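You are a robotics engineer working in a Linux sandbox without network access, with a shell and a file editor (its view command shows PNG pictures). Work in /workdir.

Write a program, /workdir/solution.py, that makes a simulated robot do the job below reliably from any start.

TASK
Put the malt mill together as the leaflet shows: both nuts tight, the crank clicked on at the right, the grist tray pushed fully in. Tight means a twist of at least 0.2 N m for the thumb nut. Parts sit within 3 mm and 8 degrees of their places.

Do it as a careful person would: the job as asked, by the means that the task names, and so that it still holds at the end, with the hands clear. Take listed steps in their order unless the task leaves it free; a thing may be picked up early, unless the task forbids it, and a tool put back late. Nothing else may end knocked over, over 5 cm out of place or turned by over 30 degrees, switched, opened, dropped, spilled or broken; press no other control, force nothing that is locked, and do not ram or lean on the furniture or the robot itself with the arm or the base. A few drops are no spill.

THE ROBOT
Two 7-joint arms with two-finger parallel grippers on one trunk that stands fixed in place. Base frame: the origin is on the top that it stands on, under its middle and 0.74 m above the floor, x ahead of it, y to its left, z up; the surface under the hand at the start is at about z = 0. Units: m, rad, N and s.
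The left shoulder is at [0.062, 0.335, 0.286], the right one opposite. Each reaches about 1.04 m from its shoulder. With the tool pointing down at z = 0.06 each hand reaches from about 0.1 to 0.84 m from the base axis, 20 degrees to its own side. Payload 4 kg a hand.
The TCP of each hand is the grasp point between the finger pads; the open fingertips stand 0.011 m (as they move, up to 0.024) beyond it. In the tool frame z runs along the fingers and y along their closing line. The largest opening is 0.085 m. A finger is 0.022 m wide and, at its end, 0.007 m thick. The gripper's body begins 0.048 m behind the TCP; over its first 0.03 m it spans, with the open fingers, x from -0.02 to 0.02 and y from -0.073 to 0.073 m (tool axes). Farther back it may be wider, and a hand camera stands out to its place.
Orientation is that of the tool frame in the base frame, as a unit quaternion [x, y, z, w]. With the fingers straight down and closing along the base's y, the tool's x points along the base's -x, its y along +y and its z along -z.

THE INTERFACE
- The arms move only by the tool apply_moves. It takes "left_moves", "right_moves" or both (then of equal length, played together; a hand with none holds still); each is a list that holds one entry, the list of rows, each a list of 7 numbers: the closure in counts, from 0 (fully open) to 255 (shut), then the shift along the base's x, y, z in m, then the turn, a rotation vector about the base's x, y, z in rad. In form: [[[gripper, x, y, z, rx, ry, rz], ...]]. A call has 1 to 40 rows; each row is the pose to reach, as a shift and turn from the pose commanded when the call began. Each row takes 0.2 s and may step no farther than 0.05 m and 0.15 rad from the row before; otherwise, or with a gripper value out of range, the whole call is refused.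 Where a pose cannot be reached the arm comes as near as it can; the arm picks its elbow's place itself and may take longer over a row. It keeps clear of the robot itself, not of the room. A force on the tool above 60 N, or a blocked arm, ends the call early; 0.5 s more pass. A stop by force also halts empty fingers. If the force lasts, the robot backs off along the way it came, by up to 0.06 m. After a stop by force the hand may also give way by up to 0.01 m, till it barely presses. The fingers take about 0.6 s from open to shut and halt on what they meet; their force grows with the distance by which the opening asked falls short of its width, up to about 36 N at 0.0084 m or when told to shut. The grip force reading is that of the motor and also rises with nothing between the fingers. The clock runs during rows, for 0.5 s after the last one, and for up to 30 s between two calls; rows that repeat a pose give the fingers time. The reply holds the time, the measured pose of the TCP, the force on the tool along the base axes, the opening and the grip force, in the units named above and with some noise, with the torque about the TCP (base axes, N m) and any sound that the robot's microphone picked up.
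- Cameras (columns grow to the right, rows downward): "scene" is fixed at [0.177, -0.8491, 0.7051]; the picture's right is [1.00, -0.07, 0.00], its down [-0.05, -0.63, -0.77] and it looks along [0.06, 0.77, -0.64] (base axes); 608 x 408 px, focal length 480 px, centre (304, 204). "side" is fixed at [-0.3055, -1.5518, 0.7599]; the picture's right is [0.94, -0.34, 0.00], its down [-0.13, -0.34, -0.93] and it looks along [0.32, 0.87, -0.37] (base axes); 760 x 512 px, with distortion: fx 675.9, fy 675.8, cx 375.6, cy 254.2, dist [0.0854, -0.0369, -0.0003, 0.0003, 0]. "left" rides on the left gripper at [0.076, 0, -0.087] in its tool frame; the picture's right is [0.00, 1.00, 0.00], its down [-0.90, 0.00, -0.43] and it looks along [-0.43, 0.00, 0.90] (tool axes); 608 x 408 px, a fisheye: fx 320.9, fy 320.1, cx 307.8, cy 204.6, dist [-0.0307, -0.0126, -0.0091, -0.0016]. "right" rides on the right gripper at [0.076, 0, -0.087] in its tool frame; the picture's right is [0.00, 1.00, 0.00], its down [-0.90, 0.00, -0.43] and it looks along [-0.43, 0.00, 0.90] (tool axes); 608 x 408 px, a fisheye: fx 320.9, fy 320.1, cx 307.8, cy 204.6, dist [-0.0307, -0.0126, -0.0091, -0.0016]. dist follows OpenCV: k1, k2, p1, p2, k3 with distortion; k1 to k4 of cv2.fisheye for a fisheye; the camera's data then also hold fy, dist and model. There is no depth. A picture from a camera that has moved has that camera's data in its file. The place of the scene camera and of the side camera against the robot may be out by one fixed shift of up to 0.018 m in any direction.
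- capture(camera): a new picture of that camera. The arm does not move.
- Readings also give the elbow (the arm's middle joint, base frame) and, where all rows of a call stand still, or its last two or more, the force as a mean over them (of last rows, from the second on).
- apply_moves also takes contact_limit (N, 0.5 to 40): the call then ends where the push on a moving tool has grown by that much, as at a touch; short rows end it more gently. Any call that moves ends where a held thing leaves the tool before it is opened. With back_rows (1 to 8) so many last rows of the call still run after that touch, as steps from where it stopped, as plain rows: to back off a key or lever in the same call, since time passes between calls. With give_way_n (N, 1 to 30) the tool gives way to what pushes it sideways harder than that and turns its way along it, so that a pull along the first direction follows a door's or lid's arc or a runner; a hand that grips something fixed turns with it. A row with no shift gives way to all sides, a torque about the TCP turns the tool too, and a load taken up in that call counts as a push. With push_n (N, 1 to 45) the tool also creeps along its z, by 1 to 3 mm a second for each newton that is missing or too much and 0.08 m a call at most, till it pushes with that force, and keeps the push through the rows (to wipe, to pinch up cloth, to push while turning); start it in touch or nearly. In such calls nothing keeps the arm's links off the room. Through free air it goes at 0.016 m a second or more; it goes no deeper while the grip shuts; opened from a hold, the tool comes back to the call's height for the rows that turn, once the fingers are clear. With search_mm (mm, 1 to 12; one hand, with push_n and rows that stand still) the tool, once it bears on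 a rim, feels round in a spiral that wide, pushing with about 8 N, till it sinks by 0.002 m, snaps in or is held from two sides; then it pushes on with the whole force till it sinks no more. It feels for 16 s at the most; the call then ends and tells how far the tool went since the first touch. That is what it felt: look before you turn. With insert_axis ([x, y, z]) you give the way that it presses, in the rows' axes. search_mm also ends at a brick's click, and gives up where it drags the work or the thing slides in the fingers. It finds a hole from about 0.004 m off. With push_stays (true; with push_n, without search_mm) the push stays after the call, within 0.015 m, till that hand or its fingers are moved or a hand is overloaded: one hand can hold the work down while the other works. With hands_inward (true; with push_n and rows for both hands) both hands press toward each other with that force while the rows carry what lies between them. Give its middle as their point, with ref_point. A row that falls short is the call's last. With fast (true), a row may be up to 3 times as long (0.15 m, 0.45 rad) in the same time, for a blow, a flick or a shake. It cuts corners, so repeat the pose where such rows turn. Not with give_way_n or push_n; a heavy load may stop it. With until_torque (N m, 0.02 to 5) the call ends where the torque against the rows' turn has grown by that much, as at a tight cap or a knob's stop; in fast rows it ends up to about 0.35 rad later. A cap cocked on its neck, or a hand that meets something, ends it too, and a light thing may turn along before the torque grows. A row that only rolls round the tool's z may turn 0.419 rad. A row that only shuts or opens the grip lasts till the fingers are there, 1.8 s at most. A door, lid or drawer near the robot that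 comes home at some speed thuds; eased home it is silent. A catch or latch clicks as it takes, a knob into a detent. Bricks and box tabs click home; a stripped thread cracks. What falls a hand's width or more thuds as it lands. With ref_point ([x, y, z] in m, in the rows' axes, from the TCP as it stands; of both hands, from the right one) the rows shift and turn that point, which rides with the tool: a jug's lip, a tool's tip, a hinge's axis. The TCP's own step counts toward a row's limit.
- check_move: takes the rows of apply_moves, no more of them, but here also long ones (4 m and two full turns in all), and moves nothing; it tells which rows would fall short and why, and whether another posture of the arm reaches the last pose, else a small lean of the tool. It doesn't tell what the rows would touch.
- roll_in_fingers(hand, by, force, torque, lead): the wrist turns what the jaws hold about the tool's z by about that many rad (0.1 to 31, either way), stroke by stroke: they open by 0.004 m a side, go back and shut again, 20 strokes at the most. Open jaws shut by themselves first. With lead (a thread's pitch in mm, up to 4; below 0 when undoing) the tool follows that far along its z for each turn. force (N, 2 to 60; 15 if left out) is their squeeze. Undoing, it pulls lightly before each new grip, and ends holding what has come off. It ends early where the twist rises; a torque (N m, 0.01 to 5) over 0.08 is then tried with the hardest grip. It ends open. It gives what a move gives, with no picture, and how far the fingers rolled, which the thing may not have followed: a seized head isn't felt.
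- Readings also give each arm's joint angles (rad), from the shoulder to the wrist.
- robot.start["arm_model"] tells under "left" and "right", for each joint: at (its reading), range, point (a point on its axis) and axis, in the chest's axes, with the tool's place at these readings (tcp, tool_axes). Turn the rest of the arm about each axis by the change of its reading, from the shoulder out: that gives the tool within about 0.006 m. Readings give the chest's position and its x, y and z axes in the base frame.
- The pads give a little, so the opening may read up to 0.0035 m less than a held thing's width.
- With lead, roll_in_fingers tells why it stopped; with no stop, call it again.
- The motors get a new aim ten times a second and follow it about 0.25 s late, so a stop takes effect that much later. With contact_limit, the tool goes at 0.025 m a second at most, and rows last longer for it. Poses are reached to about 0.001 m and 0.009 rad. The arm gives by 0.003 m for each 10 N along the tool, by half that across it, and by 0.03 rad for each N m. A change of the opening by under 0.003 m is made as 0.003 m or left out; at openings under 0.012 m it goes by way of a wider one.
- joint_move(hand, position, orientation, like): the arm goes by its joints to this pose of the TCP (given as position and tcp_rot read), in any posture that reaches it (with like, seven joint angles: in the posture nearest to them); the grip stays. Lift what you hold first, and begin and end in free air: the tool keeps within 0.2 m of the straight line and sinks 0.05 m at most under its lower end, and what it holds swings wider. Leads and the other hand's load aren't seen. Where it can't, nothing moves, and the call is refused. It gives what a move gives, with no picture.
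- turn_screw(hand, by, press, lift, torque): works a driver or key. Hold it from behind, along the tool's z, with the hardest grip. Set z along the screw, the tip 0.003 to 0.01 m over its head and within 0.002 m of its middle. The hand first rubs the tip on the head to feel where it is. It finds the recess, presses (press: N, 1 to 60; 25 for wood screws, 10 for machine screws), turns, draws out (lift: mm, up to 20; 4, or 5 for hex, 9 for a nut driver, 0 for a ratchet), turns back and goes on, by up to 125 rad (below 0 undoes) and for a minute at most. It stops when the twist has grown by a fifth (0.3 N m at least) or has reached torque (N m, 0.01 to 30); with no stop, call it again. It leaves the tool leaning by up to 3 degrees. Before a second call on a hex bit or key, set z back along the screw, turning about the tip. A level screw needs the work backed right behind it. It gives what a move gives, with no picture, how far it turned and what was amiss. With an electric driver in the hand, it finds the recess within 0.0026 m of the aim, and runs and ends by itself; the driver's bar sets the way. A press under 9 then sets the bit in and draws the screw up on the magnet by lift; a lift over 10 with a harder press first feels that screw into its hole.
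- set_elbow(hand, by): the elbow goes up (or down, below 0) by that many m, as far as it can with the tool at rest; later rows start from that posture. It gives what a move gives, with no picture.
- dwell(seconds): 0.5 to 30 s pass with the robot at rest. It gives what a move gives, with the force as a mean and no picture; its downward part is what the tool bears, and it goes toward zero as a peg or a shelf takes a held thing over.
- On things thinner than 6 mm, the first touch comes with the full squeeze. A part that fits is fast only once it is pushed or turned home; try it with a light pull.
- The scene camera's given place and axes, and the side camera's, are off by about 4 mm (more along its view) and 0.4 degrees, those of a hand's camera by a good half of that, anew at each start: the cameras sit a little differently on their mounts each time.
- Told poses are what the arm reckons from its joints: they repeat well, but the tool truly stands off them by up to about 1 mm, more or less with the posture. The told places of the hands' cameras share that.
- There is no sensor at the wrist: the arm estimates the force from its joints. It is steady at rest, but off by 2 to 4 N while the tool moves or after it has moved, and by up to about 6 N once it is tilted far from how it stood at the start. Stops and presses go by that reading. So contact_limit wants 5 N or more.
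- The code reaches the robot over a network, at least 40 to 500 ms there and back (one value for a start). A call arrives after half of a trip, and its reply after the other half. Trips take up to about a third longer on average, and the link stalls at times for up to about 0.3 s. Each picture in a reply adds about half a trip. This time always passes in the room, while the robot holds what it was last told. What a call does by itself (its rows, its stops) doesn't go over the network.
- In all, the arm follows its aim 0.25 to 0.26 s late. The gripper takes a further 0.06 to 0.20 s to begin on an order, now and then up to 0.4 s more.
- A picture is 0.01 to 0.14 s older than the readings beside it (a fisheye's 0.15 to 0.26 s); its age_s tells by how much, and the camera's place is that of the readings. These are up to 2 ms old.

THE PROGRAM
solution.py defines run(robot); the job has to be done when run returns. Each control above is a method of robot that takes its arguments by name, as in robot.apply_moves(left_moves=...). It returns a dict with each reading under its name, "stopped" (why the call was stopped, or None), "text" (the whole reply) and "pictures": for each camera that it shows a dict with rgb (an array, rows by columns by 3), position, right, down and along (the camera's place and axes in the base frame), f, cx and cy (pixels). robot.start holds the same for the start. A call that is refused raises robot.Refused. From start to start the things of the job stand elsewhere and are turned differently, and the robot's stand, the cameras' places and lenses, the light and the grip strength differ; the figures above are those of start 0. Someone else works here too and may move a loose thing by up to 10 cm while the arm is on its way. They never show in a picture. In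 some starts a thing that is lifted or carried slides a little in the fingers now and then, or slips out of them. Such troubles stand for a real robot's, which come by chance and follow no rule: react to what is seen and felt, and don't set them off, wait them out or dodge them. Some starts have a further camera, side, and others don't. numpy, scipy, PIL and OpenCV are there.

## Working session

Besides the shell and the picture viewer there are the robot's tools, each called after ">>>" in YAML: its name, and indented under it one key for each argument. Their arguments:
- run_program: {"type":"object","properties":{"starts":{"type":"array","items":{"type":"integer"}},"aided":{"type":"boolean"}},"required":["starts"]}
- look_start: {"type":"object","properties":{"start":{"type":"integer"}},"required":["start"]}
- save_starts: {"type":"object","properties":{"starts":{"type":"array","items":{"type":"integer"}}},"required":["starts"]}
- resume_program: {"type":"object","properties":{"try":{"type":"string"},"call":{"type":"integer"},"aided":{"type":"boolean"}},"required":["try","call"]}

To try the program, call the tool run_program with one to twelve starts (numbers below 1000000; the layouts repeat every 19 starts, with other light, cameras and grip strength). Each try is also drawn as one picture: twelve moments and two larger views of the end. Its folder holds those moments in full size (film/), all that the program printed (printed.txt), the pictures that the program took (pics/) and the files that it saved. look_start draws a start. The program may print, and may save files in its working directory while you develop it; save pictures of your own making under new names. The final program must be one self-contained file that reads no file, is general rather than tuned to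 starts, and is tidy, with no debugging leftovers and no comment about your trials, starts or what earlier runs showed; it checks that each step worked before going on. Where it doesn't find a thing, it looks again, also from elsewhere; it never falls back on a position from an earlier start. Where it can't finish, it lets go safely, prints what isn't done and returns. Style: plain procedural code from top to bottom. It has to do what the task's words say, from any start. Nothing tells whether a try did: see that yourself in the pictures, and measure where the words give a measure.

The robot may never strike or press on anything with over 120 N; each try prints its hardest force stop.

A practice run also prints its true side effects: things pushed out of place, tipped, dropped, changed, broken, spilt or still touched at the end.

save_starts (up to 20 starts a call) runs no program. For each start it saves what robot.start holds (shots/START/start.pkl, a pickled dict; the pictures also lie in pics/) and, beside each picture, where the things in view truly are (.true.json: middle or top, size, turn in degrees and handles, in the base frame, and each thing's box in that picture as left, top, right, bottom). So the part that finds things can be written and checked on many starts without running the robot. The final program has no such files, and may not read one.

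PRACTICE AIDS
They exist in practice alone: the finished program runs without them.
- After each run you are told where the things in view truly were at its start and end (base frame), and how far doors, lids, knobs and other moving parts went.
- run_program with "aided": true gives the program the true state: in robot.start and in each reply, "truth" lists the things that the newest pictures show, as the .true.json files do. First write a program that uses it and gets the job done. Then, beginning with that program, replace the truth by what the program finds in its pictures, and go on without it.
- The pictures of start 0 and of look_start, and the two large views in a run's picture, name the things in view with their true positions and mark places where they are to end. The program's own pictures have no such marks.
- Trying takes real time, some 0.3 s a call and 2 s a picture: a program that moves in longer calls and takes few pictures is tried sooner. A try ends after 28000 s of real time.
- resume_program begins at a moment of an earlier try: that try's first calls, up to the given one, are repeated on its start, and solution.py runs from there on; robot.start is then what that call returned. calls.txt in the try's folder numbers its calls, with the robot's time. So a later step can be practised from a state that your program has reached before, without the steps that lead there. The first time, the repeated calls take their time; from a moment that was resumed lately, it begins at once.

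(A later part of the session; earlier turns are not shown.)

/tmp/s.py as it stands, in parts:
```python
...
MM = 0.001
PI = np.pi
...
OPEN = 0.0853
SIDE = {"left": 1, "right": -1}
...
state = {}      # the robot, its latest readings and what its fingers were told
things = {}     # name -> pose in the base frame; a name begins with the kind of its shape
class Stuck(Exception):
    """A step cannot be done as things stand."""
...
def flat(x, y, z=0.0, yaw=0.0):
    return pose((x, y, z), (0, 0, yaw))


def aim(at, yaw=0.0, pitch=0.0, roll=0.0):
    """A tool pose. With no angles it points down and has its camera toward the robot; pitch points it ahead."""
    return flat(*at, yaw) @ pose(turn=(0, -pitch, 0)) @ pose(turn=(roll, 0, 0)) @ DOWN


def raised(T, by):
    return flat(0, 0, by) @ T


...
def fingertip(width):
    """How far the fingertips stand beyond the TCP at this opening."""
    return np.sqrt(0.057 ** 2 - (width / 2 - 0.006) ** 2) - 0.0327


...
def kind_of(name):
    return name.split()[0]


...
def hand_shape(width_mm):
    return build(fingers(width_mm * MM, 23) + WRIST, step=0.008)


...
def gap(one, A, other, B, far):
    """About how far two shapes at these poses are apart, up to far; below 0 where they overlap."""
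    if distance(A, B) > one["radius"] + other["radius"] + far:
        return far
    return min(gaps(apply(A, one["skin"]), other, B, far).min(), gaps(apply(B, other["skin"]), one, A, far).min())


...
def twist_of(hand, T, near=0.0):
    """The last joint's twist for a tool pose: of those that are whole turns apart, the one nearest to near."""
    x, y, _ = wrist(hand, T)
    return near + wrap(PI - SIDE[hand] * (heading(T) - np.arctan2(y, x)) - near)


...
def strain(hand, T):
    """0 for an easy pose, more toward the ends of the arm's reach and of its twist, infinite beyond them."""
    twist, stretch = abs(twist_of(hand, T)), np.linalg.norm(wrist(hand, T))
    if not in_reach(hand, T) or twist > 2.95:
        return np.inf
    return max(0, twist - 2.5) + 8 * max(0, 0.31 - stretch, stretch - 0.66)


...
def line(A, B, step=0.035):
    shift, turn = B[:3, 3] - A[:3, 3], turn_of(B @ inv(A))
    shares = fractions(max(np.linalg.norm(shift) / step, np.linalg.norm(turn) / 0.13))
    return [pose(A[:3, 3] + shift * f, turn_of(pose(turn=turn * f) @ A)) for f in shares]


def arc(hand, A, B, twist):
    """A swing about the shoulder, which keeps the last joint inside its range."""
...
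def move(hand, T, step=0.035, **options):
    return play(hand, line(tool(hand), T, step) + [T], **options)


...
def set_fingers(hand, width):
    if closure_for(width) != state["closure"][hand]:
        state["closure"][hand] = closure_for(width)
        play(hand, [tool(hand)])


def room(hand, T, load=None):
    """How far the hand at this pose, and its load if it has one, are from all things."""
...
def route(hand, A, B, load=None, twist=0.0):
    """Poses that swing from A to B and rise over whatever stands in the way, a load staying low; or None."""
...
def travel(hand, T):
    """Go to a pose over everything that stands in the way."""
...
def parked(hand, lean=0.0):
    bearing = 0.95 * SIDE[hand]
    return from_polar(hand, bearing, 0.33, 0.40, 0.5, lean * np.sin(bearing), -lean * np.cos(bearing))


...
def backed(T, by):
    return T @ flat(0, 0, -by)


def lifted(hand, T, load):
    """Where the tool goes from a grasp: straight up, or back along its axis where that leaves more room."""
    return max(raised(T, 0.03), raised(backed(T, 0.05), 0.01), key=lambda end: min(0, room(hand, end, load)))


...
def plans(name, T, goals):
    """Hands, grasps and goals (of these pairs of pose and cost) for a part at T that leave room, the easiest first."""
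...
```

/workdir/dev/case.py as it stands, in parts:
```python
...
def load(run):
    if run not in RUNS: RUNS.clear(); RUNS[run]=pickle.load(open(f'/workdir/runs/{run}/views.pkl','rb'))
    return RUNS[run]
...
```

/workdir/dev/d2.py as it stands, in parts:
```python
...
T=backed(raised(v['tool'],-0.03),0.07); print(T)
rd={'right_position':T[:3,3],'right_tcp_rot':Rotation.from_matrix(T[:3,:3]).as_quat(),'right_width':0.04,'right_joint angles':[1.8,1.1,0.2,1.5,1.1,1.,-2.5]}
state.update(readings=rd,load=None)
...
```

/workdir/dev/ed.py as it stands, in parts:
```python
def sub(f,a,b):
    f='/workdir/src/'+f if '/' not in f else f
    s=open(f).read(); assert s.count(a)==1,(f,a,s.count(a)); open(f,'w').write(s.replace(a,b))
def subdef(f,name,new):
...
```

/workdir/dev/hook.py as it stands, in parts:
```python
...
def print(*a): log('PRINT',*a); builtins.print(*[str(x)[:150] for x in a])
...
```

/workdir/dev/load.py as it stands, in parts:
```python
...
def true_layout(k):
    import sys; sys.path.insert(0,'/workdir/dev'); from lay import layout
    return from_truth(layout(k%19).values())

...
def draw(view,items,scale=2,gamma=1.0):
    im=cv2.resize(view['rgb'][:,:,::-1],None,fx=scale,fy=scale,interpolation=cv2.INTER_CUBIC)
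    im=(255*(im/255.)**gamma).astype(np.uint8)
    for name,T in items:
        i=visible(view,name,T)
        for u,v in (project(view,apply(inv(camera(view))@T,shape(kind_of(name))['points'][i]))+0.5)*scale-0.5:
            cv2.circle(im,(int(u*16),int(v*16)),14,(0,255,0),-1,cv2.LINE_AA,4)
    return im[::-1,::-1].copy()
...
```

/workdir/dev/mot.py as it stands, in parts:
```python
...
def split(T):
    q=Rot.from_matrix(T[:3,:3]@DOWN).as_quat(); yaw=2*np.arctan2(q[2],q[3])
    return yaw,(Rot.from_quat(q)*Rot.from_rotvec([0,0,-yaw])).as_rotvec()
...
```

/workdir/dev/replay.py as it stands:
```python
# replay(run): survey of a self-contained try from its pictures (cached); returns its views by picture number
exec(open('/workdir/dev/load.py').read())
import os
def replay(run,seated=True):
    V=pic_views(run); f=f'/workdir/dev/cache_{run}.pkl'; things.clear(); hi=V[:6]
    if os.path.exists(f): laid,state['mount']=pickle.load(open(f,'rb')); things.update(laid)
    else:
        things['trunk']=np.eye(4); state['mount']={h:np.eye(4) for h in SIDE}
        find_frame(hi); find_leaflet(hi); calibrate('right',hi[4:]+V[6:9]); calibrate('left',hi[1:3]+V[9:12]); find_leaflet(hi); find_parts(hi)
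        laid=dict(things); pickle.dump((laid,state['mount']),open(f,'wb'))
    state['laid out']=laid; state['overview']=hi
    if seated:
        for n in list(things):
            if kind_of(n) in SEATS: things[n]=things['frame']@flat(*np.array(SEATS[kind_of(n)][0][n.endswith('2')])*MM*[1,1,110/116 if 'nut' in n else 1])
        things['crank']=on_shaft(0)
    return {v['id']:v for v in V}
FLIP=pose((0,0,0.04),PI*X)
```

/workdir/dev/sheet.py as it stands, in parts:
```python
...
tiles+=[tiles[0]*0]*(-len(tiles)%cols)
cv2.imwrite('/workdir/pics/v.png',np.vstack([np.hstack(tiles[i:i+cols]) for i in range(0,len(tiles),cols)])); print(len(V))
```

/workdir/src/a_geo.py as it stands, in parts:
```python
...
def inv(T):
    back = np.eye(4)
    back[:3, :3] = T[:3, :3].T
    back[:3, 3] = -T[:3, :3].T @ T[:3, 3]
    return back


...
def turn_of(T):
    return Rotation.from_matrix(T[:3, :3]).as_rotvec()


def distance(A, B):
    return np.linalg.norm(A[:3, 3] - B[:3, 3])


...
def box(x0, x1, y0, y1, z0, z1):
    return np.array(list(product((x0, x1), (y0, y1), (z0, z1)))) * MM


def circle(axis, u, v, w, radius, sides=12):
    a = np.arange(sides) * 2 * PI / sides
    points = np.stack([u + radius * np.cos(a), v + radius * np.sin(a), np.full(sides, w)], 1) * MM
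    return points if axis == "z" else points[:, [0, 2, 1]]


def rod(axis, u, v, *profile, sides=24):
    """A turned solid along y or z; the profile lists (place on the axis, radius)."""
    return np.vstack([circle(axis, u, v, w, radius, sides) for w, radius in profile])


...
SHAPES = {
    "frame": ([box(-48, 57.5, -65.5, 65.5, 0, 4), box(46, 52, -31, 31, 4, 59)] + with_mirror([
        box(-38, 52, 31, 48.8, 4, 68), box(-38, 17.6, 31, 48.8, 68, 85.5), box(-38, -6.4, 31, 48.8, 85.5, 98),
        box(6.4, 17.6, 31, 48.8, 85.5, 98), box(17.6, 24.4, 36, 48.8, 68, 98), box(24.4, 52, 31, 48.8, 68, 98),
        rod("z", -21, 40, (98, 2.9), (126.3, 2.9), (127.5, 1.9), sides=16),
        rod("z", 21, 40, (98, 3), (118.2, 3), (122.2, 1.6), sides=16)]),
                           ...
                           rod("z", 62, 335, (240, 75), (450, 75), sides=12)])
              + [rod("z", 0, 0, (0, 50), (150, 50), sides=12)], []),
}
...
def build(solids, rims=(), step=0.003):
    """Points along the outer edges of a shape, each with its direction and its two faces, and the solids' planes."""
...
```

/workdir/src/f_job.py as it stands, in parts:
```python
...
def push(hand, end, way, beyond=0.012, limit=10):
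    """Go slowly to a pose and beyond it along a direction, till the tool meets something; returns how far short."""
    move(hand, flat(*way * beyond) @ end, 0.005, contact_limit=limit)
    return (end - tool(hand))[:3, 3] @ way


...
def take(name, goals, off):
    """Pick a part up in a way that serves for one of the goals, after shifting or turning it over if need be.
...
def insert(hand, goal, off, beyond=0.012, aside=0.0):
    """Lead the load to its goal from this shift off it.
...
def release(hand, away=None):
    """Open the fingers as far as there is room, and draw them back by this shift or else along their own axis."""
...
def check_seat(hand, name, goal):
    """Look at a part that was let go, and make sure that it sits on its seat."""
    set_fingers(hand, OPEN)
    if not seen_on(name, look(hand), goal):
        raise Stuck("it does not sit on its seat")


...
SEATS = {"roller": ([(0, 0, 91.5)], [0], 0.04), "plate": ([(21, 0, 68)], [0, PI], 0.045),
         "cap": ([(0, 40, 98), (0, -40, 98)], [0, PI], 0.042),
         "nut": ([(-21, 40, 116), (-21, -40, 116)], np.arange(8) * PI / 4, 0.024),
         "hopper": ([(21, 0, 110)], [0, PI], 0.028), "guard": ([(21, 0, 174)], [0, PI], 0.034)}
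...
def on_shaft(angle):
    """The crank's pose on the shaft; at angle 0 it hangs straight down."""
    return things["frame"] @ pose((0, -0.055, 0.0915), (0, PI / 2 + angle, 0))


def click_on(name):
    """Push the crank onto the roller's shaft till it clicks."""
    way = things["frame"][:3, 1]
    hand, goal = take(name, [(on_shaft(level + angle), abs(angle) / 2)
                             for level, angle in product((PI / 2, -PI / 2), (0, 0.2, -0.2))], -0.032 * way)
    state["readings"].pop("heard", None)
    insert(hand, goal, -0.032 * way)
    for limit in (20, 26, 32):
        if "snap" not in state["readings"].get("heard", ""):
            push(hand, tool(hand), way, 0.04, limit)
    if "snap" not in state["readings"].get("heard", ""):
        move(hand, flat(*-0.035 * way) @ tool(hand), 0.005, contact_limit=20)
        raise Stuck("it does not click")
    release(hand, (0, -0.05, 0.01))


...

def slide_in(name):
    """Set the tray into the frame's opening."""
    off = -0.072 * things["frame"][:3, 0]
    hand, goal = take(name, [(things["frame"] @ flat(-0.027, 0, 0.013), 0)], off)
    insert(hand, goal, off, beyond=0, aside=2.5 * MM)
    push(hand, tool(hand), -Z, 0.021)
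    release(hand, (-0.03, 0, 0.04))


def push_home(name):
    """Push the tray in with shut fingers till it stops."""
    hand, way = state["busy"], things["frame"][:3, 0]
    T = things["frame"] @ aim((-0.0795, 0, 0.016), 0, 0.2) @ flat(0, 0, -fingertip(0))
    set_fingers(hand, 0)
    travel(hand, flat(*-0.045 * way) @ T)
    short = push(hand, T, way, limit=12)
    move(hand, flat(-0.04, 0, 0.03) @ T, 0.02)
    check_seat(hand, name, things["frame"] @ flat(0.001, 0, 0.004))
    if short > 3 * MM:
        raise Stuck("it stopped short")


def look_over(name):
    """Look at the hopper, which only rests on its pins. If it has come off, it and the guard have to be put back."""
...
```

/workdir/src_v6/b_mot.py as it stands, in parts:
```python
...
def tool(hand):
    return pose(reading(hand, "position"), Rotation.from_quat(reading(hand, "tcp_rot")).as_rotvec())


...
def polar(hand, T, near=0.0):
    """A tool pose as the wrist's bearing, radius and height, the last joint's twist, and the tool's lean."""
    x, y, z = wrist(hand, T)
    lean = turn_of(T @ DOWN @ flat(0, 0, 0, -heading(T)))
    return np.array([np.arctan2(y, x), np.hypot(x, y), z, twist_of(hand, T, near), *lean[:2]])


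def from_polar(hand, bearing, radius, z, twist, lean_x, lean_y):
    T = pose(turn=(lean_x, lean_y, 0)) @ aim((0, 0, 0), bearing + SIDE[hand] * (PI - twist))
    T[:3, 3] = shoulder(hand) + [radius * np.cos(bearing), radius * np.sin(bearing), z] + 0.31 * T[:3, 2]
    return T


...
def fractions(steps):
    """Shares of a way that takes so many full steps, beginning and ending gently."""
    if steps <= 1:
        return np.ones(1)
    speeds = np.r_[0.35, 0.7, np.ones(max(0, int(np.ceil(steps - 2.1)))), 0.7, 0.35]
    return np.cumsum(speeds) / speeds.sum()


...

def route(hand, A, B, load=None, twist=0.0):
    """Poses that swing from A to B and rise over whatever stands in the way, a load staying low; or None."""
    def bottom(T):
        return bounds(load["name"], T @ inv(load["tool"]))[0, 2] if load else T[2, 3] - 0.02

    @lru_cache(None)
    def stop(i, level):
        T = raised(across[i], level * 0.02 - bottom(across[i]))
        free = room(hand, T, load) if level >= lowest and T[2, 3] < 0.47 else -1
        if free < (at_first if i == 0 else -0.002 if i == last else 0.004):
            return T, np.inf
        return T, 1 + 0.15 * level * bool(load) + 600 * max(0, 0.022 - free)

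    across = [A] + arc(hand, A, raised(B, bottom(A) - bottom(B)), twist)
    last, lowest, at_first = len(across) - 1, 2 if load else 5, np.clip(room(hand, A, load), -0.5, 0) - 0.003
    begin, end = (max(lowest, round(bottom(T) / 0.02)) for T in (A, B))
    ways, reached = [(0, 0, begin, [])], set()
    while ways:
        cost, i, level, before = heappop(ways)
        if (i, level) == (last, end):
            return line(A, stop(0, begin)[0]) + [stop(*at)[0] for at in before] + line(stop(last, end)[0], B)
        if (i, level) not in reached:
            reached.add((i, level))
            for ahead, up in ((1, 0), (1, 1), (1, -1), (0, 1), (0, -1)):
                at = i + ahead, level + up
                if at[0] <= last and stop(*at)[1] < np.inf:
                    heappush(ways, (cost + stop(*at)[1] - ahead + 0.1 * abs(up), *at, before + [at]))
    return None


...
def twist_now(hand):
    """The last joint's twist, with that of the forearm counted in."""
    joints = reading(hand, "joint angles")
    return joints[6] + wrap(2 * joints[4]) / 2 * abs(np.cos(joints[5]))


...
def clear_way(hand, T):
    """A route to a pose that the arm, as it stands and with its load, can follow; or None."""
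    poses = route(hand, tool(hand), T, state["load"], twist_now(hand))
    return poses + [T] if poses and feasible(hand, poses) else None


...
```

```bash
cd /workdir; ls runs/048_start255/pics | sort -n | tail -4; cat runs/048_start255/pics/844_right.json; cat > /tmp/t35.py <<'EOF'
exec(open('/workdir/dev/replay.py').read())
V=replay('048_start255')
state.update(busy='right',load=None,readings={'left_width':OPEN,'right_width':0.028})
things['tray']=flat(0.279,0.24,0,PI/4)@flat(0.0115,0)
hand='right'
for dz in (0.03,0.04,0.045):
 for w in (0.028,0.085):
  state['readings']['right_width']=w
  A=raised(V[844]['tool'],dz)
  print(dz,w,[bool(route(hand,A,parked(hand),None,tw)) for tw in (-3,-0.5,2,3)])
A=raised(V[844]['tool'],0.04); tw=twist_of(hand,A); B=parked(hand)
across=[A]+arc(hand,A,raised(B,A[2,3]-B[2,3]),tw)
for i,T in enumerate(across):
    print(i,T[:2,3].round(3),[round(room(hand,raised(T,l*0.02+0.02-T[2,3]))/MM) for l in range(5,23)])
EOF
python3 /tmp/t35.py
```

```text
890_right.json
890_right.png
897_right.json
897_right.png
{"position": [0.2706, 0.2605, 0.1552], "right": [0.7062, -0.708, -0.0007], "down": [-0.6368, -0.6357, 0.4364], "along": [-0.3093, -0.3077, -0.8998], "f": 320.9, "cx": 307.8, "cy": 204.6, "fy": 320.1, "dist": [-0.0307, -0.0126, -0.0091, -0.0016], "model": "fisheye", "age_s": 0.207}0.03 0.028 [True, True, True, True]
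0.03 0.085 [True, True, True, True]
0.04 0.028 [True, True, True, True]
0.04 0.085 [True, True, True, True]
0.045 0.028 [True, True, True, True]
0.045 0.085 [True, True, True, True]
0 [0.216 0.206] [30, 30, 30, 30, 30, 30, 30, 30, 30, 30, 30, 30, 30, 30, 30, 30, -1000, -1000]
1 [0.226 0.201] [30, 30, 30, 30, 30, 30, 30, 30, 30, 30, 30, 30, 30, 30, 30, 30, -1000, -1000]
2 [0.246 0.19 ] [23, 24, 24, 25, 30, 30, 30, 30, 30, 30, 30, 30, 30, 30, 30, 30, -1000, -1000]
3 [0.274 0.173] [10, 9, 12, 17, 29, 30, 30, 30, 30, 30, 30, 30, 30, 30, 30, 30, 30, -1000]
4 [0.3   0.154] [-4, -3, -3, 9, 14, 21, 29, 30, 30, 30, 30, 30, 30, 30, 30, 30, 30, -1000]
5 [0.325 0.135] [-18, -18, -13, -1, 0, 9, 29, 30, 30, 30, 30, 30, 30, 30, 30, 30, 30, -1000]
6 [0.349 0.114] [-20, -19, -14, -5, -5, 9, 29, 30, 30, 30, 30, 30, 30, 30, 30, 30, 30, 30]
7 [0.37  0.092] [-15, -14, 1, 5, 11, 15, 29, 30, 30, 30, 30, 30, 30, 30, 30, 30, 30, 30]
8 [0.391 0.069] [-11, -11, -2, 5, 7, 11, 28, 30, 30, 30, 30, 30, 30, 30, 30, 30, 30, 30]
9 [0.409 0.045] [-6, -6, -6, 1, 5, 10, 28, 30, 30, 30, 30, 30, 30, 30, 30, 30, 30, 30]
10 [0.426 0.02 ] [0, 1, 2, 9, 14, 23, 27, 27, 27, 30, 30, 30, 30, 30, 30, 30, 30, 30]
11 [ 0.442 -0.006] [-4, 7, 14, 14, 14, 14, 14, 15, 15, 30, 30, 30, 30, 30, 30, 30, 30, 30]
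12 [ 0.455 -0.032] [-16, -6, 5, 3, 3, 3, 3, 3, 12, 30, 30, 30, 30, 30, 30, 30, 30, 30]
13 [ 0.467 -0.058] [-22, -15, -6, -11, -11, -11, -11, -8, 12, 30, 30, 30, 30, 30, 30, 30, 30, 30]
14 [ 0.477 -0.085] [-22, -18, -18, -17, -24, -23, -23, -8, 12, 25, 25, 30, 30, 30, 30, 30, 30, 30]
15 [ 0.486 -0.112] [-21, -20, -27, -24, -24, -27, -27, -8, 12, 20, 20, 25, 30, 30, 30, 30, 30, 30]
16 [ 0.493 -0.139] [-26, -20, -27, -25, -24, -27, -27, -8, 12, 16, 16, 22, 27, 27, 27, 27, 27, 21]
17 [ 0.498 -0.166] [-20, -20, -27, -25, -25, -27, -27, -8, 11, 12, 13, 19, 21, 21, 21, 21, 21, 17]
18 [ 0.501 -0.193] [-22, -20, -27, -25, -25, -27, -27, -8, 8, 8, 10, 16, 16, 16, 16, 16, 16, 16]
19 [ 0.503 -0.22 ] [-20, -22, -27, -25, -24, -27, -27, -8, 8, 8, 8, 12, 12, 12, 12, 12, 12, 12]
20 [ 0.503 -0.247] [-13, -20, -27, -25, -24, -27, -27, -8, 9, 9, 9, 11, 11, 11, 11, 11, 11, 11]
21 [ 0.501 -0.273] [-2, -20, -27, -25, -24, -27, -27, -7, 10, 10, 10, 11, 11, 11, 11, 11, 11, 11]
22 [ 0.498 -0.299] [0, -20, -27, -25, -24, -27, -27, -7, 13, 13, 13, 13, 13, 13, 13, 13, 13, 13]
23 [ 0.493 -0.324] [0, -20, -27, -25, -24, -27, -27, -7, 13, 16, 16, 16, 16, 16, 16, 16, 16, 15]
24 [ 0.487 -0.349] [0, -20, -27, -25, -24, -27, -27, -7, 13, 22, 22, 22, 22, 22, 22, 22, 22, 20]
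25 [ 0.48  -0.373] [0, -20, -27, -25, -24, -27, -27, -7, 13, 28, 28, 28, 28, 28, 28, 28, 28, 26]
26 [ 0.471 -0.396] [0, -19, -19, -19, -24, -27, -27, -7, 13, 30, 30, 30, 30, 30, 30, 30, 30, 30]
27 [ 0.461 -0.418] [0, -9, -9, -15, -24, -24, -24, -7, 13, 30, 30, 30, 30, 30, 30, 30, 30, 30]
28 [ 0.45  -0.439] [2, 2, 2, -14, -14, -14, -14, -7, 13, 30, 30, 30, 30, 30, 30, 30, 30, 30]
29 [ 0.438 -0.459] [11, 11, 5, -4, -4, -4, -4, -4, 13, 30, 30, 30, 30, 30, 30, 30, 30, 30]
30 [ 0.425 -0.478] [-8, -8, -8, -8, -7, -5, 7, 8, 13, 27, 30, 30, 30, 30, 30, 30, 30, 30]
31 [ 0.411 -0.496] [-27, -27, -27, -26, -24, -18, -3, -3, 7, 27, 30, 30, 30, 30, 30, 30, 30, 30]
32 [ 0.396 -0.513] [-45, -45, -44, -43, -33, -21, -21, -13, 7, 27, 30, 30, 30, 30, 30, 30, 30, 30]
33 [ 0.38  -0.529] [-38, -38, -38, -38, -38, -28, -28, -13, 7, 27, 30, 30, 30, 30, 30, 30, 30, 30]
34 [ 0.363 -0.543] [-48, -42, -26, -26, -24, -18, -11, -10, 7, 27, 30, 30, 30, 30, 30, 30, 30, 30]
35 [ 0.346 -0.556] [-62, -42, -22, -19, -16, -7, 2, 6, 8, 27, 30, 30, 30, 30, 30, 30, 30, 30]
36 [ 0.329 -0.568] [-62, -42, -22, -6, -6, -2, 5, 8, 10, 27, 30, 30, 30, 30, 30, 30, 30, 30]
37 [ 0.311 -0.579] [-60, -42, -22, -2, 5, 5, 5, 16, 16, 27, 30, 30, 30, 30, 30, 30, 30, 30]
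38 [ 0.292 -0.588] [-48, -42, -22, -2, 14, 14, 14, 22, 30, 30, 30, 30, 30, 30, 30, 30, 30, 30]
39 [ 0.274 -0.596] [-30, -30, -22, -2, 18, 30, 30, 30, 30, 30, 30, 30, 30, 30, 30, 30, 30, 30]
40 [ 0.261 -0.601] [-17, -17, -17, -2, 18, 30, 30, 30, 30, 30, 30, 30, 30, 30, 30, 30, 30, 30]
41 [ 0.254 -0.603] [-10, -10, -10, -2, 18, 30, 30, 30, 30, 30, 30, 30, 30, 30, 30, 30, 30, 30]
```

```bash
cd /workdir; cat > /tmp/t35.py <<'EOF'
exec(open('/workdir/dev/replay.py').read())
V=replay('048_start255')
state.update(busy='right',load=None,readings={'left_width':OPEN,'right_width':0.028})
things['tray']=flat(0.279,0.24,0,PI/4)@flat(0.0115,0)
hand='right'
print(V[897]['tool'])
A=raised(V[897]['tool'],0.04); tw=twist_of(hand,A); B=parked(hand)
print(tw,bool(route(hand,A,B,None,tw)))
across=[A]+arc(hand,A,raised(B,A[2,3]-B[2,3]),tw)
for i,T in enumerate(across):
    if 12<i<26: print(i,T[:2,3].round(3),[round(room(hand,raised(T,l*0.02+0.02-T[2,3]))/MM) for l in range(5,23)])
EOF
python3 /tmp/t35.py; cat dev/ed.py
```

```text
[[ 0.7074  0.7067  0.0086  0.2459]
 [ 0.7068 -0.7075 -0.0016  0.2072]
 [ 0.005   0.0072 -1.      0.0685]
 [ 0.      0.      0.      1.    ]]
-0.46364111562884114 False
13 [ 0.485 -0.075] [-22, -21, -24, -24, -24, -27, -26, -7, 13, 22, 28, 27, 30, 30, 30, 30, 30, 30]
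14 [ 0.494 -0.103] [-27, -21, -26, -25, -24, -27, -26, -7, 13, 17, 21, 22, 30, 30, 30, 30, 30, 25]
15 [ 0.501 -0.131] [-33, -22, -26, -25, -24, -27, -27, -7, 8, 13, 14, 18, 21, 21, 21, 21, 21, 18]
16 [ 0.506 -0.159] [-35, -26, -26, -25, -24, -27, -27, -7, 5, 8, 10, 14, 14, 14, 14, 14, 14, 14]
17 [ 0.509 -0.186] [-31, -21, -26, -25, -24, -27, -27, -7, 3, 5, 8, 8, 8, 8, 8, 8, 8, 8]
18 [ 0.511 -0.214] [-24, -20, -26, -25, -24, -27, -27, -7, 2, 4, 5, 5, 5, 5, 5, 5, 5, 5]
19 [ 0.511 -0.241] [-15, -20, -26, -25, -24, -27, -27, -7, 2, 3, 3, 3, 3, 3, 3, 3, 3, 3]
20 [ 0.509 -0.268] [-5, -20, -26, -25, -24, -27, -27, -7, 4, 4, 4, 4, 4, 4, 4, 4, 4, 4]
21 [ 0.506 -0.295] [-4, -20, -26, -25, -24, -27, -27, -7, 6, 6, 6, 6, 6, 6, 6, 6, 6, 6]
22 [ 0.501 -0.32 ] [-1, -20, -26, -25, -24, -27, -27, -7, 9, 9, 9, 9, 9, 9, 9, 9, 9, 9]
23 [ 0.495 -0.346] [0, -20, -26, -25, -24, -27, -27, -7, 13, 15, 15, 15, 15, 15, 15, 15, 15, 15]
24 [ 0.487 -0.37 ] [0, -20, -26, -25, -24, -27, -27, -7, 13, 22, 22, 22, 22, 22, 22, 22, 22, 20]
25 [ 0.478 -0.393] [0, -20, -25, -25, -24, -27, -27, -7, 13, 30, 30, 30, 30, 30, 30, 30, 30, 28]
def sub(f,a,b):
    f='/workdir/src/'+f if '/' not in f else f
    s=open(f).read(); assert s.count(a)==1,(f,a,s.count(a)); open(f,'w').write(s.replace(a,b))
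def subdef(f,name,new):
    import re
    f='/workdir/src/'+f
    s=open(f).read(); m=re.search(rf'^def {name}\(.*?(?=^\S|\Z)',s,re.S|re.M) if 0 else None
    i=s.index(f'\ndef {name}(')+1; lines=s[i:].split('\n'); n=1
    while n<len(lines) and (not lines[n] or lines[n][0]==' '): n+=1
    while not lines[n-1]: n-=1
    open(f,'w').write(s[:i]+new.strip('\n')+'\n'+'\n'.join(lines[n:]))
```

```bash
cd /workdir; cat > /tmp/e1.py <<'EOF'
exec(open('/workdir/dev/ed.py').read())
sub('a_geo.py','''              + [rod("z", 0, 0, (0, 50), (150, 50), sides=12)], []),''','''              + [rod("z", 0, 0, (0, 50), (55, 50), sides=12), box(-90, 75, -28, 28, 55, 102),
                 np.vstack([circle("z", 0, 0, 100, 16), circle("z", -55, 0, 300, 16)])], []),''')
subdef('b_mot.py','arc','''
def arc(hand, A, B, twist, tuck=0.0):
    """A swing about the shoulder, which keeps the last joint inside its range; halfway the arm is drawn in by tuck."""
    def between(share):
        return from_polar(hand, *(a + (b - a) * share - [0, tuck * np.sin(PI * share), 0, 0, 0, 0]))

    a, b = polar(hand, A, twist), polar(hand, B)
    coarse = [between(share) for share in np.linspace(0, 1, 11)]
    steps = 10 * max(max(distance(P, Q) / 0.033, np.linalg.norm(turn_of(Q @ inv(P))) / 0.135)
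                     for P, Q in zip(coarse, coarse[1:]))
    return [between(share) for share in fractions(steps)]
''')
sub('b_mot.py','def route(hand, A, B, load=None, twist=0.0):','def route(hand, A, B, load=None, twist=0.0, tuck=0.0):')
sub('b_mot.py','raised(B, bottom(A) - bottom(B)), twist)','raised(B, bottom(A) - bottom(B)), twist, tuck)')
sub('b_mot.py','''    poses = route(hand, tool(hand), T, state["load"], twist_now(hand))
    if poses is None:
''','''    routes = (route(hand, tool(hand), T, state["load"], twist_now(hand), tuck) for tuck in (0, 0.05, -0.05, 0.11))
    poses = next(filter(None, routes), None)
    if poses is None:
''')
sub('f_job.py','''    off = -0.072 * things["frame"][:3, 0]
    hand, goal = take(name, [(things["frame"] @ flat(-0.027, 0, 0.013), 0)], off)
''','''    off = -0.072 * things["frame"][:3, 0]
    hand, goal = take(name, [(things["frame"] @ flat(x, 0, 0.013), cost) for x, cost in ((-0.027, 0), (-0.034, 1))], off)
''')
EOF
python3 /tmp/e1.py; cat > /tmp/t33.py <<'EOF'
exec(open('/workdir/dev/replay.py').read())
V=replay('048_start255')
SHAPES['trunk']=(SHAPES['trunk'][0][-3:],[]); shape.cache_clear()
_s=build(*SHAPES['trunk'],step=0.006); _shape=shape
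def shape(k): return _s if k=='trunk' else _shape(k)
row=[]
for i,(x,y) in ((602,(612,200)),(616,(0,200)),(455,(0,0))):
    im=draw(V[i],[('trunk',np.eye(4))],scale=3); row.append(im[2*y:2*y+800,2*x:2*x+600])
cv2.imwrite('/workdir/pics/v.png',np.hstack(row))
EOF
python3 /tmp/t33.py
```

```text
(no output)
```

View /workdir/pics/v.png

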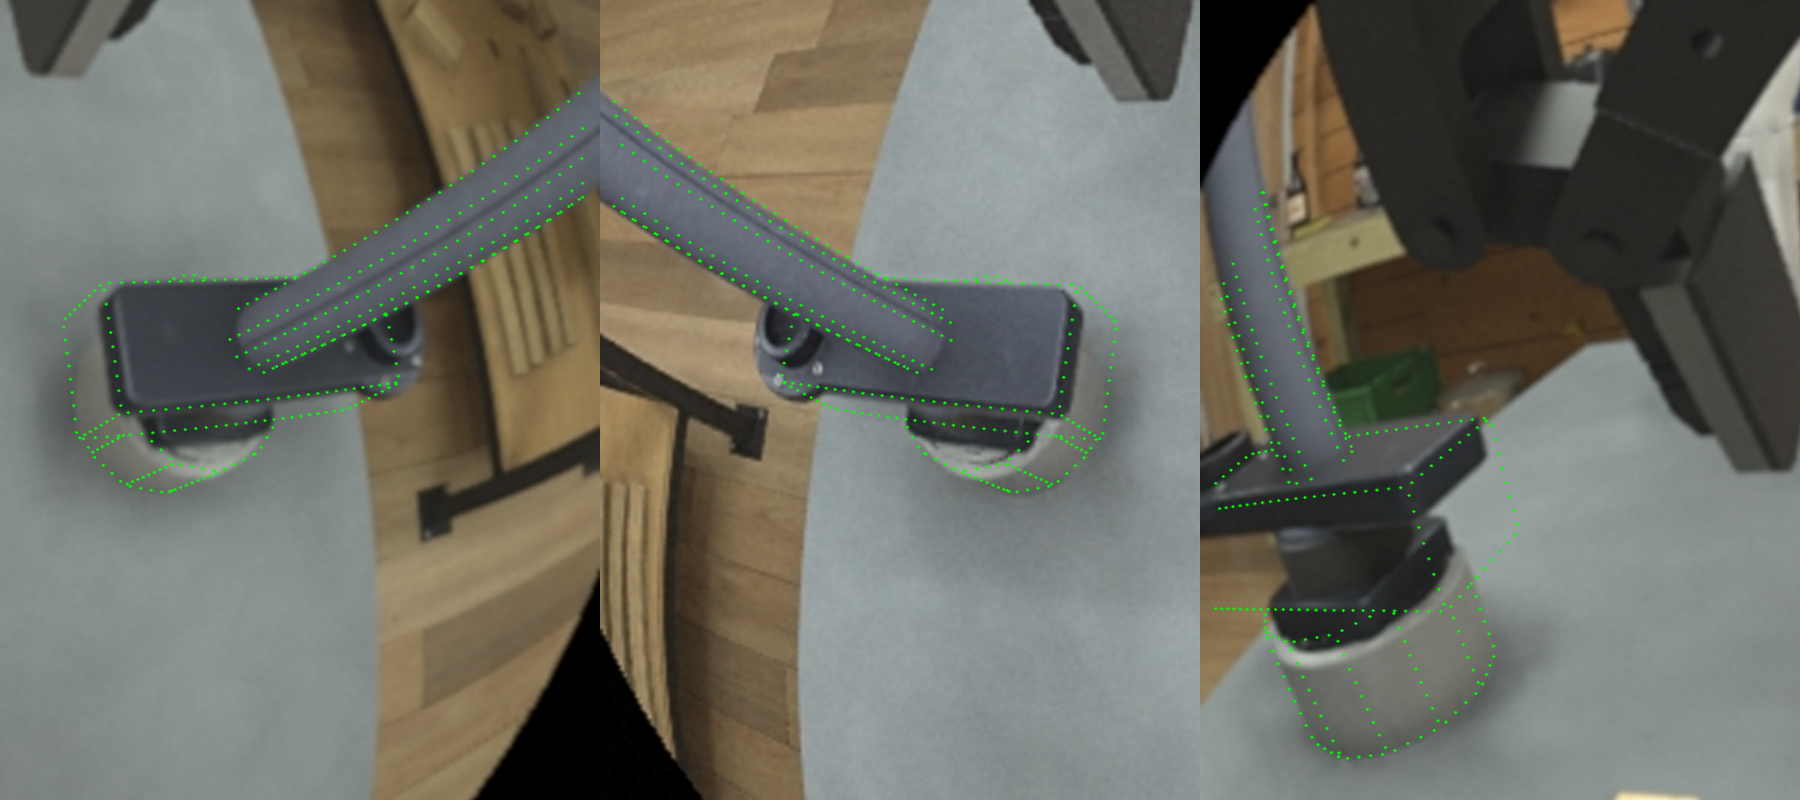

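```bash
cd /workdir; cat > /tmp/t36.py <<'EOF'
exec(open('/workdir/dev/load.py').read())
import sys
def seat(upto):
    for n in upto: things[n]=things['frame']@flat(*np.array(SEATS[kind_of(n)][0][n.endswith('2')])*MM*[1,1,110/116 if 'nut' in n else 1])
g=lambda T,n,w=8:round(float(gap(hand_shape(w),T,shape(n),things[n],0.04))/MM)
def ch(name,goals,off):
    out=[]; seen=set()
    for hand,way,goal in plans(name,things[name],goals):
        take,put=things[name]@way['tool'],goal@way['tool']; above=flat(*off)@put; load={**way,'name':name}
        key=(hand,tuple(put[:3,:3].round(1).ravel()),round(goal[0,3],3))
        if key in seen: continue
        seen.add(key)
        a=route(hand,lifted(hand,take,load),above,load,twist_of(hand,take)); b=route(hand,backed(put,0.07),parked(hand),twist=twist_of(hand,put))
        out.append(f"{hand[0]} x{(goal[0,3]-things['frame'][0,3])/MM:.0f} lean{np.degrees(np.arccos(min(1,-put[2,2]))):.0f} cam{np.sign(put[0,0]):.0f} hop{g(put,'hopper')} trunk{g(above,'trunk')} {'ok' if a and b else 'NO'}")
        if len(out)>=3: break
    return out
for k in map(int,sys.argv[1:]):
    things.clear(); things.update(true_layout(k)); things['pipework']=things['frame']
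    state.update(busy='right',load=None,readings={'left_width':OPEN,'right_width':OPEN})
    seat(['roller','plate','cap 1','cap 2','nut 1','nut 2','hopper','guard']); things['crank']=on_shaft(0)
    goals=[(things['frame']@flat(x,0,0.013),c) for x,c in ((-0.027,0),(-0.034,1))]
    r=ch('tray',goals,-0.072*X)
    if not r: things['tray']=flat(0.29,0.21); r=['relaid']+ch('tray',goals,-0.072*X)
    P=lambda x,p:things["frame"] @ aim((x, 0, 0.016), 0, p) @ flat(0, 0, -fingertip(0))
    print(k,things['frame'][:2,3].round(3),' | '.join(r),'push',g(P(-0.1245,0.2),'trunk',0),g(P(-0.1245,0),'trunk',0),[round(strain(h,P(-0.1245,p)),2) for h in SIDE for p in (0.2,0)],flush=True)
EOF
nproc; (python3 /tmp/t36.py 0 1 2 3 4 & python3 /tmp/t36.py 5 6 7 8 9 & python3 /tmp/t36.py 10 11 12 13 14 & python3 /tmp/t36.py 15 16 17 18; wait) | sort -n; cat >> /tmp/t35.py <<'EOF'
for tuck in (0,0.05,-0.05,0.11):
    P=route(hand,A,B,None,tw,tuck); print(tuck,P and (len(P),min(room(hand,T) for T in P),max(distance(a,b) for a,b in zip(P,P[1:]))))
EOF
python3 /tmp/t35.py | tail -4
```

```text
2
0 [ 0.397 -0.03 ] relaid | r x-27 lean11 cam-1 hop22 trunk38 ok | r x-27 lean34 cam-1 hop40 trunk0 ok | r x-27 lean45 cam1 hop38 trunk-13 NO push 40 40 [0, 0, 0, 0]
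1 [0.397 0.07 ] r x-27 lean11 cam-1 hop22 trunk38 ok | r x-27 lean23 cam-1 hop40 trunk19 ok | r x-27 lean34 cam1 hop22 trunk40 ok push 40 40 [np.float64(0.02), 0, 0, 0]
2 [0.397 0.02 ] relaid | r x-27 lean11 cam-1 hop22 trunk38 ok | r x-27 lean34 cam-1 hop40 trunk0 ok | r x-27 lean45 cam1 hop38 trunk-17 NO push 40 40 [0, 0, 0, 0]
3 [0.397 0.07 ] r x-27 lean11 cam-1 hop22 trunk38 ok | r x-27 lean23 cam-1 hop40 trunk19 ok | r x-27 lean34 cam1 hop22 trunk40 ok push 40 40 [np.float64(0.02), 0, 0, 0]
4 [0.397 0.07 ] r x-27 lean11 cam-1 hop22 trunk38 ok | r x-34 lean11 cam-1 hop29 trunk32 ok | r x-34 lean0 cam-1 hop9 trunk40 ok push 40 40 [np.float64(0.02), 0, 0, 0]
5 [0.397 0.07 ] r x-27 lean11 cam-1 hop22 trunk38 ok | l x-27 lean11 cam-1 hop22 trunk38 ok | r x-27 lean23 cam-1 hop40 trunk19 ok push 40 40 [np.float64(0.02), 0, 0, 0]
6 [0.397 0.02 ] r x-27 lean11 cam-1 hop22 trunk38 ok | r x-27 lean23 cam-1 hop40 trunk19 ok | r x-27 lean34 cam1 hop22 trunk36 ok push 40 40 [0, 0, 0, 0]
7 [0.347 0.02 ] l x-27 lean34 cam1 hop22 trunk-2 ok | l x-34 lean34 cam1 hop28 trunk-8 ok push 20 40 [0, 0, 0, 0]
8 [0.297 0.02 ] relaid | r x-27 lean11 cam-1 hop22 trunk5 ok | r x-34 lean0 cam-1 hop9 trunk19 ok | r x-34 lean11 cam-1 hop29 trunk-2 ok push -7 16 [0, 0, 0, 0]
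9 [ 0.397 -0.03 ] l x-27 lean11 cam-1 hop22 trunk38 NO | l x-27 lean23 cam-1 hop40 trunk19 NO | l x-27 lean34 cam1 hop22 trunk39 ok push 40 40 [0, 0, 0, 0]
10 [ 0.347 -0.081] relaid | r x-27 lean11 cam-1 hop22 trunk24 ok | r x-34 lean0 cam-1 hop9 trunk27 ok | r x-27 lean34 cam-1 hop40 trunk7 ok push 24 40 [0, 0, np.float64(0.26), np.float64(0.02)]
11 [ 0.397 -0.03 ] r x-27 lean11 cam-1 hop22 trunk38 ok | r x-27 lean23 cam-1 hop40 trunk19 ok | r x-27 lean34 cam-1 hop40 trunk0 ok push 40 40 [0, 0, 0, 0]
12 [0.347 0.02 ] r x-27 lean11 cam-1 hop22 trunk5 ok | r x-27 lean22 cam-1 hop40 trunk-18 ok | r x-34 lean0 cam-1 hop9 trunk27 ok push 20 40 [0, 0, 0, 0]
13 [ 0.397 -0.03 ] l x-27 lean34 cam1 hop22 trunk39 ok | r x-27 lean11 cam-1 hop22 trunk38 ok | r x-27 lean34 cam1 hop22 trunk39 ok push 40 40 [0, 0, 0, 0]
14 [0.397 0.07 ] l x-27 lean11 cam-1 hop22 trunk38 ok | r x-27 lean23 cam-1 hop40 trunk19 ok | r x-27 lean11 cam-1 hop22 trunk38 ok push 40 40 [np.float64(0.02), 0, 0, 0]
15 [0.397 0.07 ] l x-27 lean11 cam-1 hop22 trunk38 ok | l x-27 lean23 cam-1 hop40 trunk19 ok | r x-27 lean45 cam1 hop38 trunk10 ok push 40 40 [np.float64(0.02), 0, 0, 0]
16 [ 0.397 -0.03 ] relaid | r x-27 lean11 cam-1 hop22 trunk38 ok | r x-27 lean34 cam-1 hop40 trunk0 ok | r x-27 lean45 cam1 hop38 trunk-13 NO push 40 40 [0, 0, 0, 0]
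17 [ 0.397 -0.03 ] r x-27 lean11 cam-1 hop22 trunk38 ok | r x-27 lean23 cam-1 hop40 trunk19 ok | r x-27 lean34 cam-1 hop40 trunk0 ok push 40 40 [0, 0, 0, 0]
18 [ 0.347 -0.081] r x-34 lean0 cam-1 hop9 trunk27 ok push 24 40 [0, 0, np.float64(0.26), np.float64(0.02)]
0 None
0.05 (45, np.float64(0.027108145296288123), np.float64(0.038446466487477814))
-0.05 None
0.11 (46, np.float64(0.02109900919358711), np.float64(0.03894511868578456))
```

```bash
cd /workdir; cat > /tmp/e2.py <<'EOF'
exec(open('/workdir/dev/ed.py').read())
subdef('f_job.py','slide_in','''
def slide_in(name):
    """Set the tray into the frame's opening; less deep where the mill is too near for the hand to lean back."""
    stroke = 0.072 if things["frame"][0, 3] > 0.37 else 0.065
    off = -stroke * things["frame"][:3, 0]
    hand, goal = take(name, [(things["frame"] @ flat(stroke - 0.099, 0, 0.013), 0)], off)
    insert(hand, goal, off, beyond=0, aside=2.5 * MM)
    push(hand, tool(hand), -Z, 0.021)
    release(hand, (-0.03, 0, 0.04))
''')
subdef('f_job.py','push_home','''
def push_home(name):
    """Push the tray in with shut fingers till it stops, leaning away from the hopper on the way."""
    start, end = (things["frame"] @ aim((x, 0, 0.016), 0, pitch) @ flat(0, 0, -fingertip(0))
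                  for x, pitch in ((-0.1245, 0), (-0.0795, 0.24)))
    hand = state["busy"]
    set_fingers(hand, 0)
    travel(hand, start)
    short = push(hand, end, things["frame"][:3, 0], limit=12)
    move(hand, flat(-0.035, 0, 0.04) @ end, 0.02)
    check_seat(hand, name, things["frame"] @ flat(0.001, 0, 0.004))
    if short > 3 * MM:
        raise Stuck("it stopped short")
''')
EOF
python3 /tmp/e2.py; python3 - <<'EOF'
s=open('/tmp/t36.py').read()
s=s.replace("goals=[(things['frame']@flat(x,0,0.013),c) for x,c in ((-0.027,0),(-0.034,1))]","st=0.072 if things['frame'][0,3]>0.37 else 0.065; goals=[(things['frame']@flat(st-0.099,0,0.013),0)]").replace("-0.072*X","-st*X")
s=s[:s.index("    print(k,")]+'''    E=P(-0.0795,0.24); L=line(P(-0.1245,0),flat(0.012,0)@E,0.005); R=line(E,flat(-0.035,0,0.04)@E,0.005)
    print(k,things['frame'][:2,3].round(3),' | '.join(r),'push',[min(g(T,n,0) for T in Q) for Q in (L,L[:-4],R) for n in ('trunk','hopper')],g(R[-1],'trunk',85),flush=True)
'''
open('/tmp/t36.py','w').write(s)
EOF
(python3 /tmp/t36.py 7 8 10 & python3 /tmp/t36.py 12 18 1; wait) | sort -n
```

```text
1 [0.397 0.07 ] r x-27 lean11 cam-1 hop22 trunk38 ok | r x-27 lean23 cam-1 hop40 trunk19 ok | r x-27 lean34 cam1 hop22 trunk40 ok push [40, 16, 40, 23, 40, 28] 40
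7 [0.347 0.02 ] l x-34 lean34 cam1 hop28 trunk-2 ok push [40, 16, 40, 23, 32, 28] 32
8 [0.297 0.02 ] relaid | r x-34 lean0 cam-1 hop9 trunk21 ok | r x-34 lean11 cam-1 hop29 trunk5 ok push [6, 16, 6, 23, 4, 28] 24
10 [ 0.347 -0.081] relaid | r x-34 lean0 cam-1 hop9 trunk27 ok | r x-34 lean11 cam-1 hop29 trunk24 ok | r x-34 lean34 cam-1 hop40 trunk7 ok push [40, 16, 40, 23, 32, 28] 32
12 [0.347 0.02 ] r x-34 lean0 cam-1 hop9 trunk27 ok | r x-34 lean11 cam-1 hop29 trunk5 ok | r x-34 lean22 cam-1 hop40 trunk-18 ok push [40, 16, 40, 23, 32, 28] 32
18 [ 0.347 -0.081] r x-34 lean0 cam-1 hop9 trunk27 ok push [40, 16, 40, 23, 32, 28] 32
```

```bash
cd /workdir; sed -i 's/(-0.0795, 0.24)/(-0.0795, 0.21)/' src/f_job.py; sed -i 's/P(-0.0795,0.24)/P(-0.0795,0.21)/' /tmp/t36.py; python3 /tmp/t36.py 8; cat > /tmp/t37.py <<'EOF'
# first plan per part and layout, with the old and the new trunk model
exec(open('/workdir/dev/load.py').read())
import sys
def seat(upto):
    for n in upto: things[n]=things['frame']@flat(*np.array(SEATS[kind_of(n)][0][n.endswith('2')])*MM*[1,1,110/116 if 'nut' in n else 1])
def ch(name,goals,off):
    refused=0
    for hand,way,goal in plans(name,things[name],goals):
        take,put=things[name]@way['tool'],goal@way['tool']; above=flat(*off)@put; load={**way,'name':name}
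        if route(hand,lifted(hand,take,load),above,load,twist_of(hand,take)) and route(hand,backed(put,0.07),parked(hand),twist=twist_of(hand,put)):
            return hand[0]+str(np.round(np.r_[take[:3,2],take[:3,0],put[:3,2]],1).tolist())
        refused+=1
        if refused>12: return 'refused'
NEW=SHAPES['trunk']; OLD=(NEW[0][:-3]+[rod("z", 0, 0, (0, 50), (150, 50), sides=12)],[])
for k in map(int,sys.argv[1:]):
    res=[]
    for S in (OLD,NEW):
        SHAPES['trunk']=S; shape.cache_clear()
        things.clear(); things.update(true_layout(k)); things['pipework']=things['frame']
        state.update(busy='right',load=None,readings={'left_width':OPEN,'right_width':OPEN}); r={}
        for n in ['roller','plate','cap 1','cap 2','nut 1','nut 2','hopper','guard']:
            places,yaws,height=SEATS[kind_of(n)]
            r[n]=ch(n,[(things['frame']@flat(*np.array(places[n.endswith('2')])*MM,y),0) for y in yaws],height*Z); seat([n])
        r['crank']=ch('crank',[(on_shaft(l+a),abs(a)/2) for l,a in product((PI/2,-PI/2),(0,0.2,-0.2))],-0.032*Y)
        res.append(r)
    print(k,[(n,res[0][n],res[1][n]) for n in res[0] if res[0][n]!=res[1][n]],'none:',[n for n in res[1] if res[1][n] in (None,'refused')],flush=True)
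EOF
(timeout 560 python3 /tmp/t37.py 0 1 2 3 4 5 6 7 8 9 & timeout 560 python3 /tmp/t37.py 10 11 12 13 14 15 16 17 18; wait) | sort -n
```

```text
8 [0.297 0.02 ] relaid | r x-34 lean0 cam-1 hop9 trunk21 ok | r x-34 lean11 cam-1 hop29 trunk5 ok push [7, 14, 7, 20, 7, 24] 28
0 [] none: []
1 [] none: []
2 [] none: []
3 [] none: []
4 [] none: []
5 [] none: []
6 [] none: []
7 [] none: []
8 [('cap 1', 'r[0.0, 0.0, -1.0, 0.3, 0.9, 0.0, 0.0, 0.0, -1.0]', 'r[-0.2, -0.5, -0.8, 0.3, 0.8, -0.6, 0.0, 0.6, -0.8]')] none: []
9 [] none: []
10 [] none: []
11 [] none: []
12 [] none: []
13 [] none: []
14 [] none: []
15 [] none: []
16 [] none: []
17 [] none: []
18 [] none: []
```

```bash
cd /workdir; cat > /tmp/t38.py <<'EOF'
exec(open('/tmp/t37.py').read().split('for k in map')[0])
SHAPES['trunk']=OLD; shape.cache_clear()
things.update(true_layout(8)); things['pipework']=things['frame']
state.update(busy='right',load=None,readings={'left_width':OPEN,'right_width':OPEN}); seat(['roller','plate'])
print({n:things[n][:2,3].round(3) for n in things})
n='cap 1'
out=[]
for hand,way,goal in islice(plans(n,things[n],[(things['frame']@flat(0,0.04,0.098,y),0) for y in (0,PI)]),4): out.append((hand,way))
for hand,way in out:
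  take=things[n]@way['tool']; print(hand,take[:3,3],take[:3,0],way['open'],way['cost'])
  for nm,S in (('foot',NEW[0][-3:-2]),('plate',NEW[0][-2:-1]),('thin',[box(-90,74,-27,27,84,101)]),('pole',NEW[0][-1:])):
    b=build(S,step=0.01); print('  ',nm,[round(gap(hand_shape(way['open']),backed(take,by),b,np.eye(4),0.03)/MM,1) for by in (0,0.02,0.05,0.09)])
EOF
python3 /tmp/t38.py
```

```text
{'roller': array([0.297, 0.02 ]), 'cradle': array([ 0.346, -0.229]), 'frame': array([0.297, 0.02 ]), 'wall': array([0.297, 0.02 ]), 'trunk': array([0., 0.]), 'plate': array([0.318, 0.02 ]), 'rack': array([ 0.165, -0.11 ]), 'cap 1': array([0.131, 0.016]), 'cap 2': array([ 0.263, -0.11 ]), 'hopper': array([0.285, 0.32 ]), 'guard': array([0.315, 0.213]), 'tray': array([ 0.292, -0.366]), 'nut 1': array([0.191, 0.164]), 'nut 2': array([0.16 , 0.078]), 'crank': array([ 0.228, -0.178]), 'leaflet': array([0.418, 0.003]), 'pipework': array([0.297, 0.02 ])}
right [0.131  0.016  0.0207] [0.3256 0.9455 0.    ] 76 0.0
   foot [np.float64(7.8), np.float64(14.6), np.float64(29.7), np.float64(30.0)]
   plate [np.float64(-16.1), np.float64(-16.1), np.float64(-8.0), np.float64(4.2)]
   thin [np.float64(-14.8), np.float64(-14.8), np.float64(-6.9), np.float64(5.0)]
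   pole [np.float64(29.6), np.float64(29.6), np.float64(30.0), np.float64(30.0)]
left [0.131  0.016  0.0207] [-0.3256 -0.9455  0.    ] 76 0.0
   foot [np.float64(7.8), np.float64(14.6), np.float64(29.7), np.float64(30.0)]
   plate [np.float64(-16.1), np.float64(-16.1), np.float64(-8.0), np.float64(4.2)]
   thin [np.float64(-14.8), np.float64(-14.8), np.float64(-6.9), np.float64(5.0)]
   pole [np.float64(29.6), np.float64(29.6), np.float64(30.0), np.float64(30.0)]
left [0.131  0.016  0.0207] [-0.3256 -0.9455  0.    ] 76 0.0
   foot [np.float64(7.8), np.float64(14.6), np.float64(29.7), np.float64(30.0)]
   plate [np.float64(-16.1), np.float64(-16.1), np.float64(-8.0), np.float64(4.2)]
   thin [np.float64(-14.8), np.float64(-14.8), np.float64(-6.9), np.float64(5.0)]
   pole [np.float64(29.6), np.float64(29.6), np.float64(30.0), np.float64(30.0)]
right [0.131  0.016  0.0207] [0.3256 0.9455 0.    ] 76 0.0
   foot [np.float64(7.8), np.float64(14.6), np.float64(29.7), np.float64(30.0)]
   plate [np.float64(-16.1), np.float64(-16.1), np.float64(-8.0), np.float64(4.2)]
   thin [np.float64(-14.8), np.float64(-14.8), np.float64(-6.9), np.float64(5.0)]
   pole [np.float64(29.6), np.float64(29.6), np.float64(30.0), np.float64(30.0)]
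```

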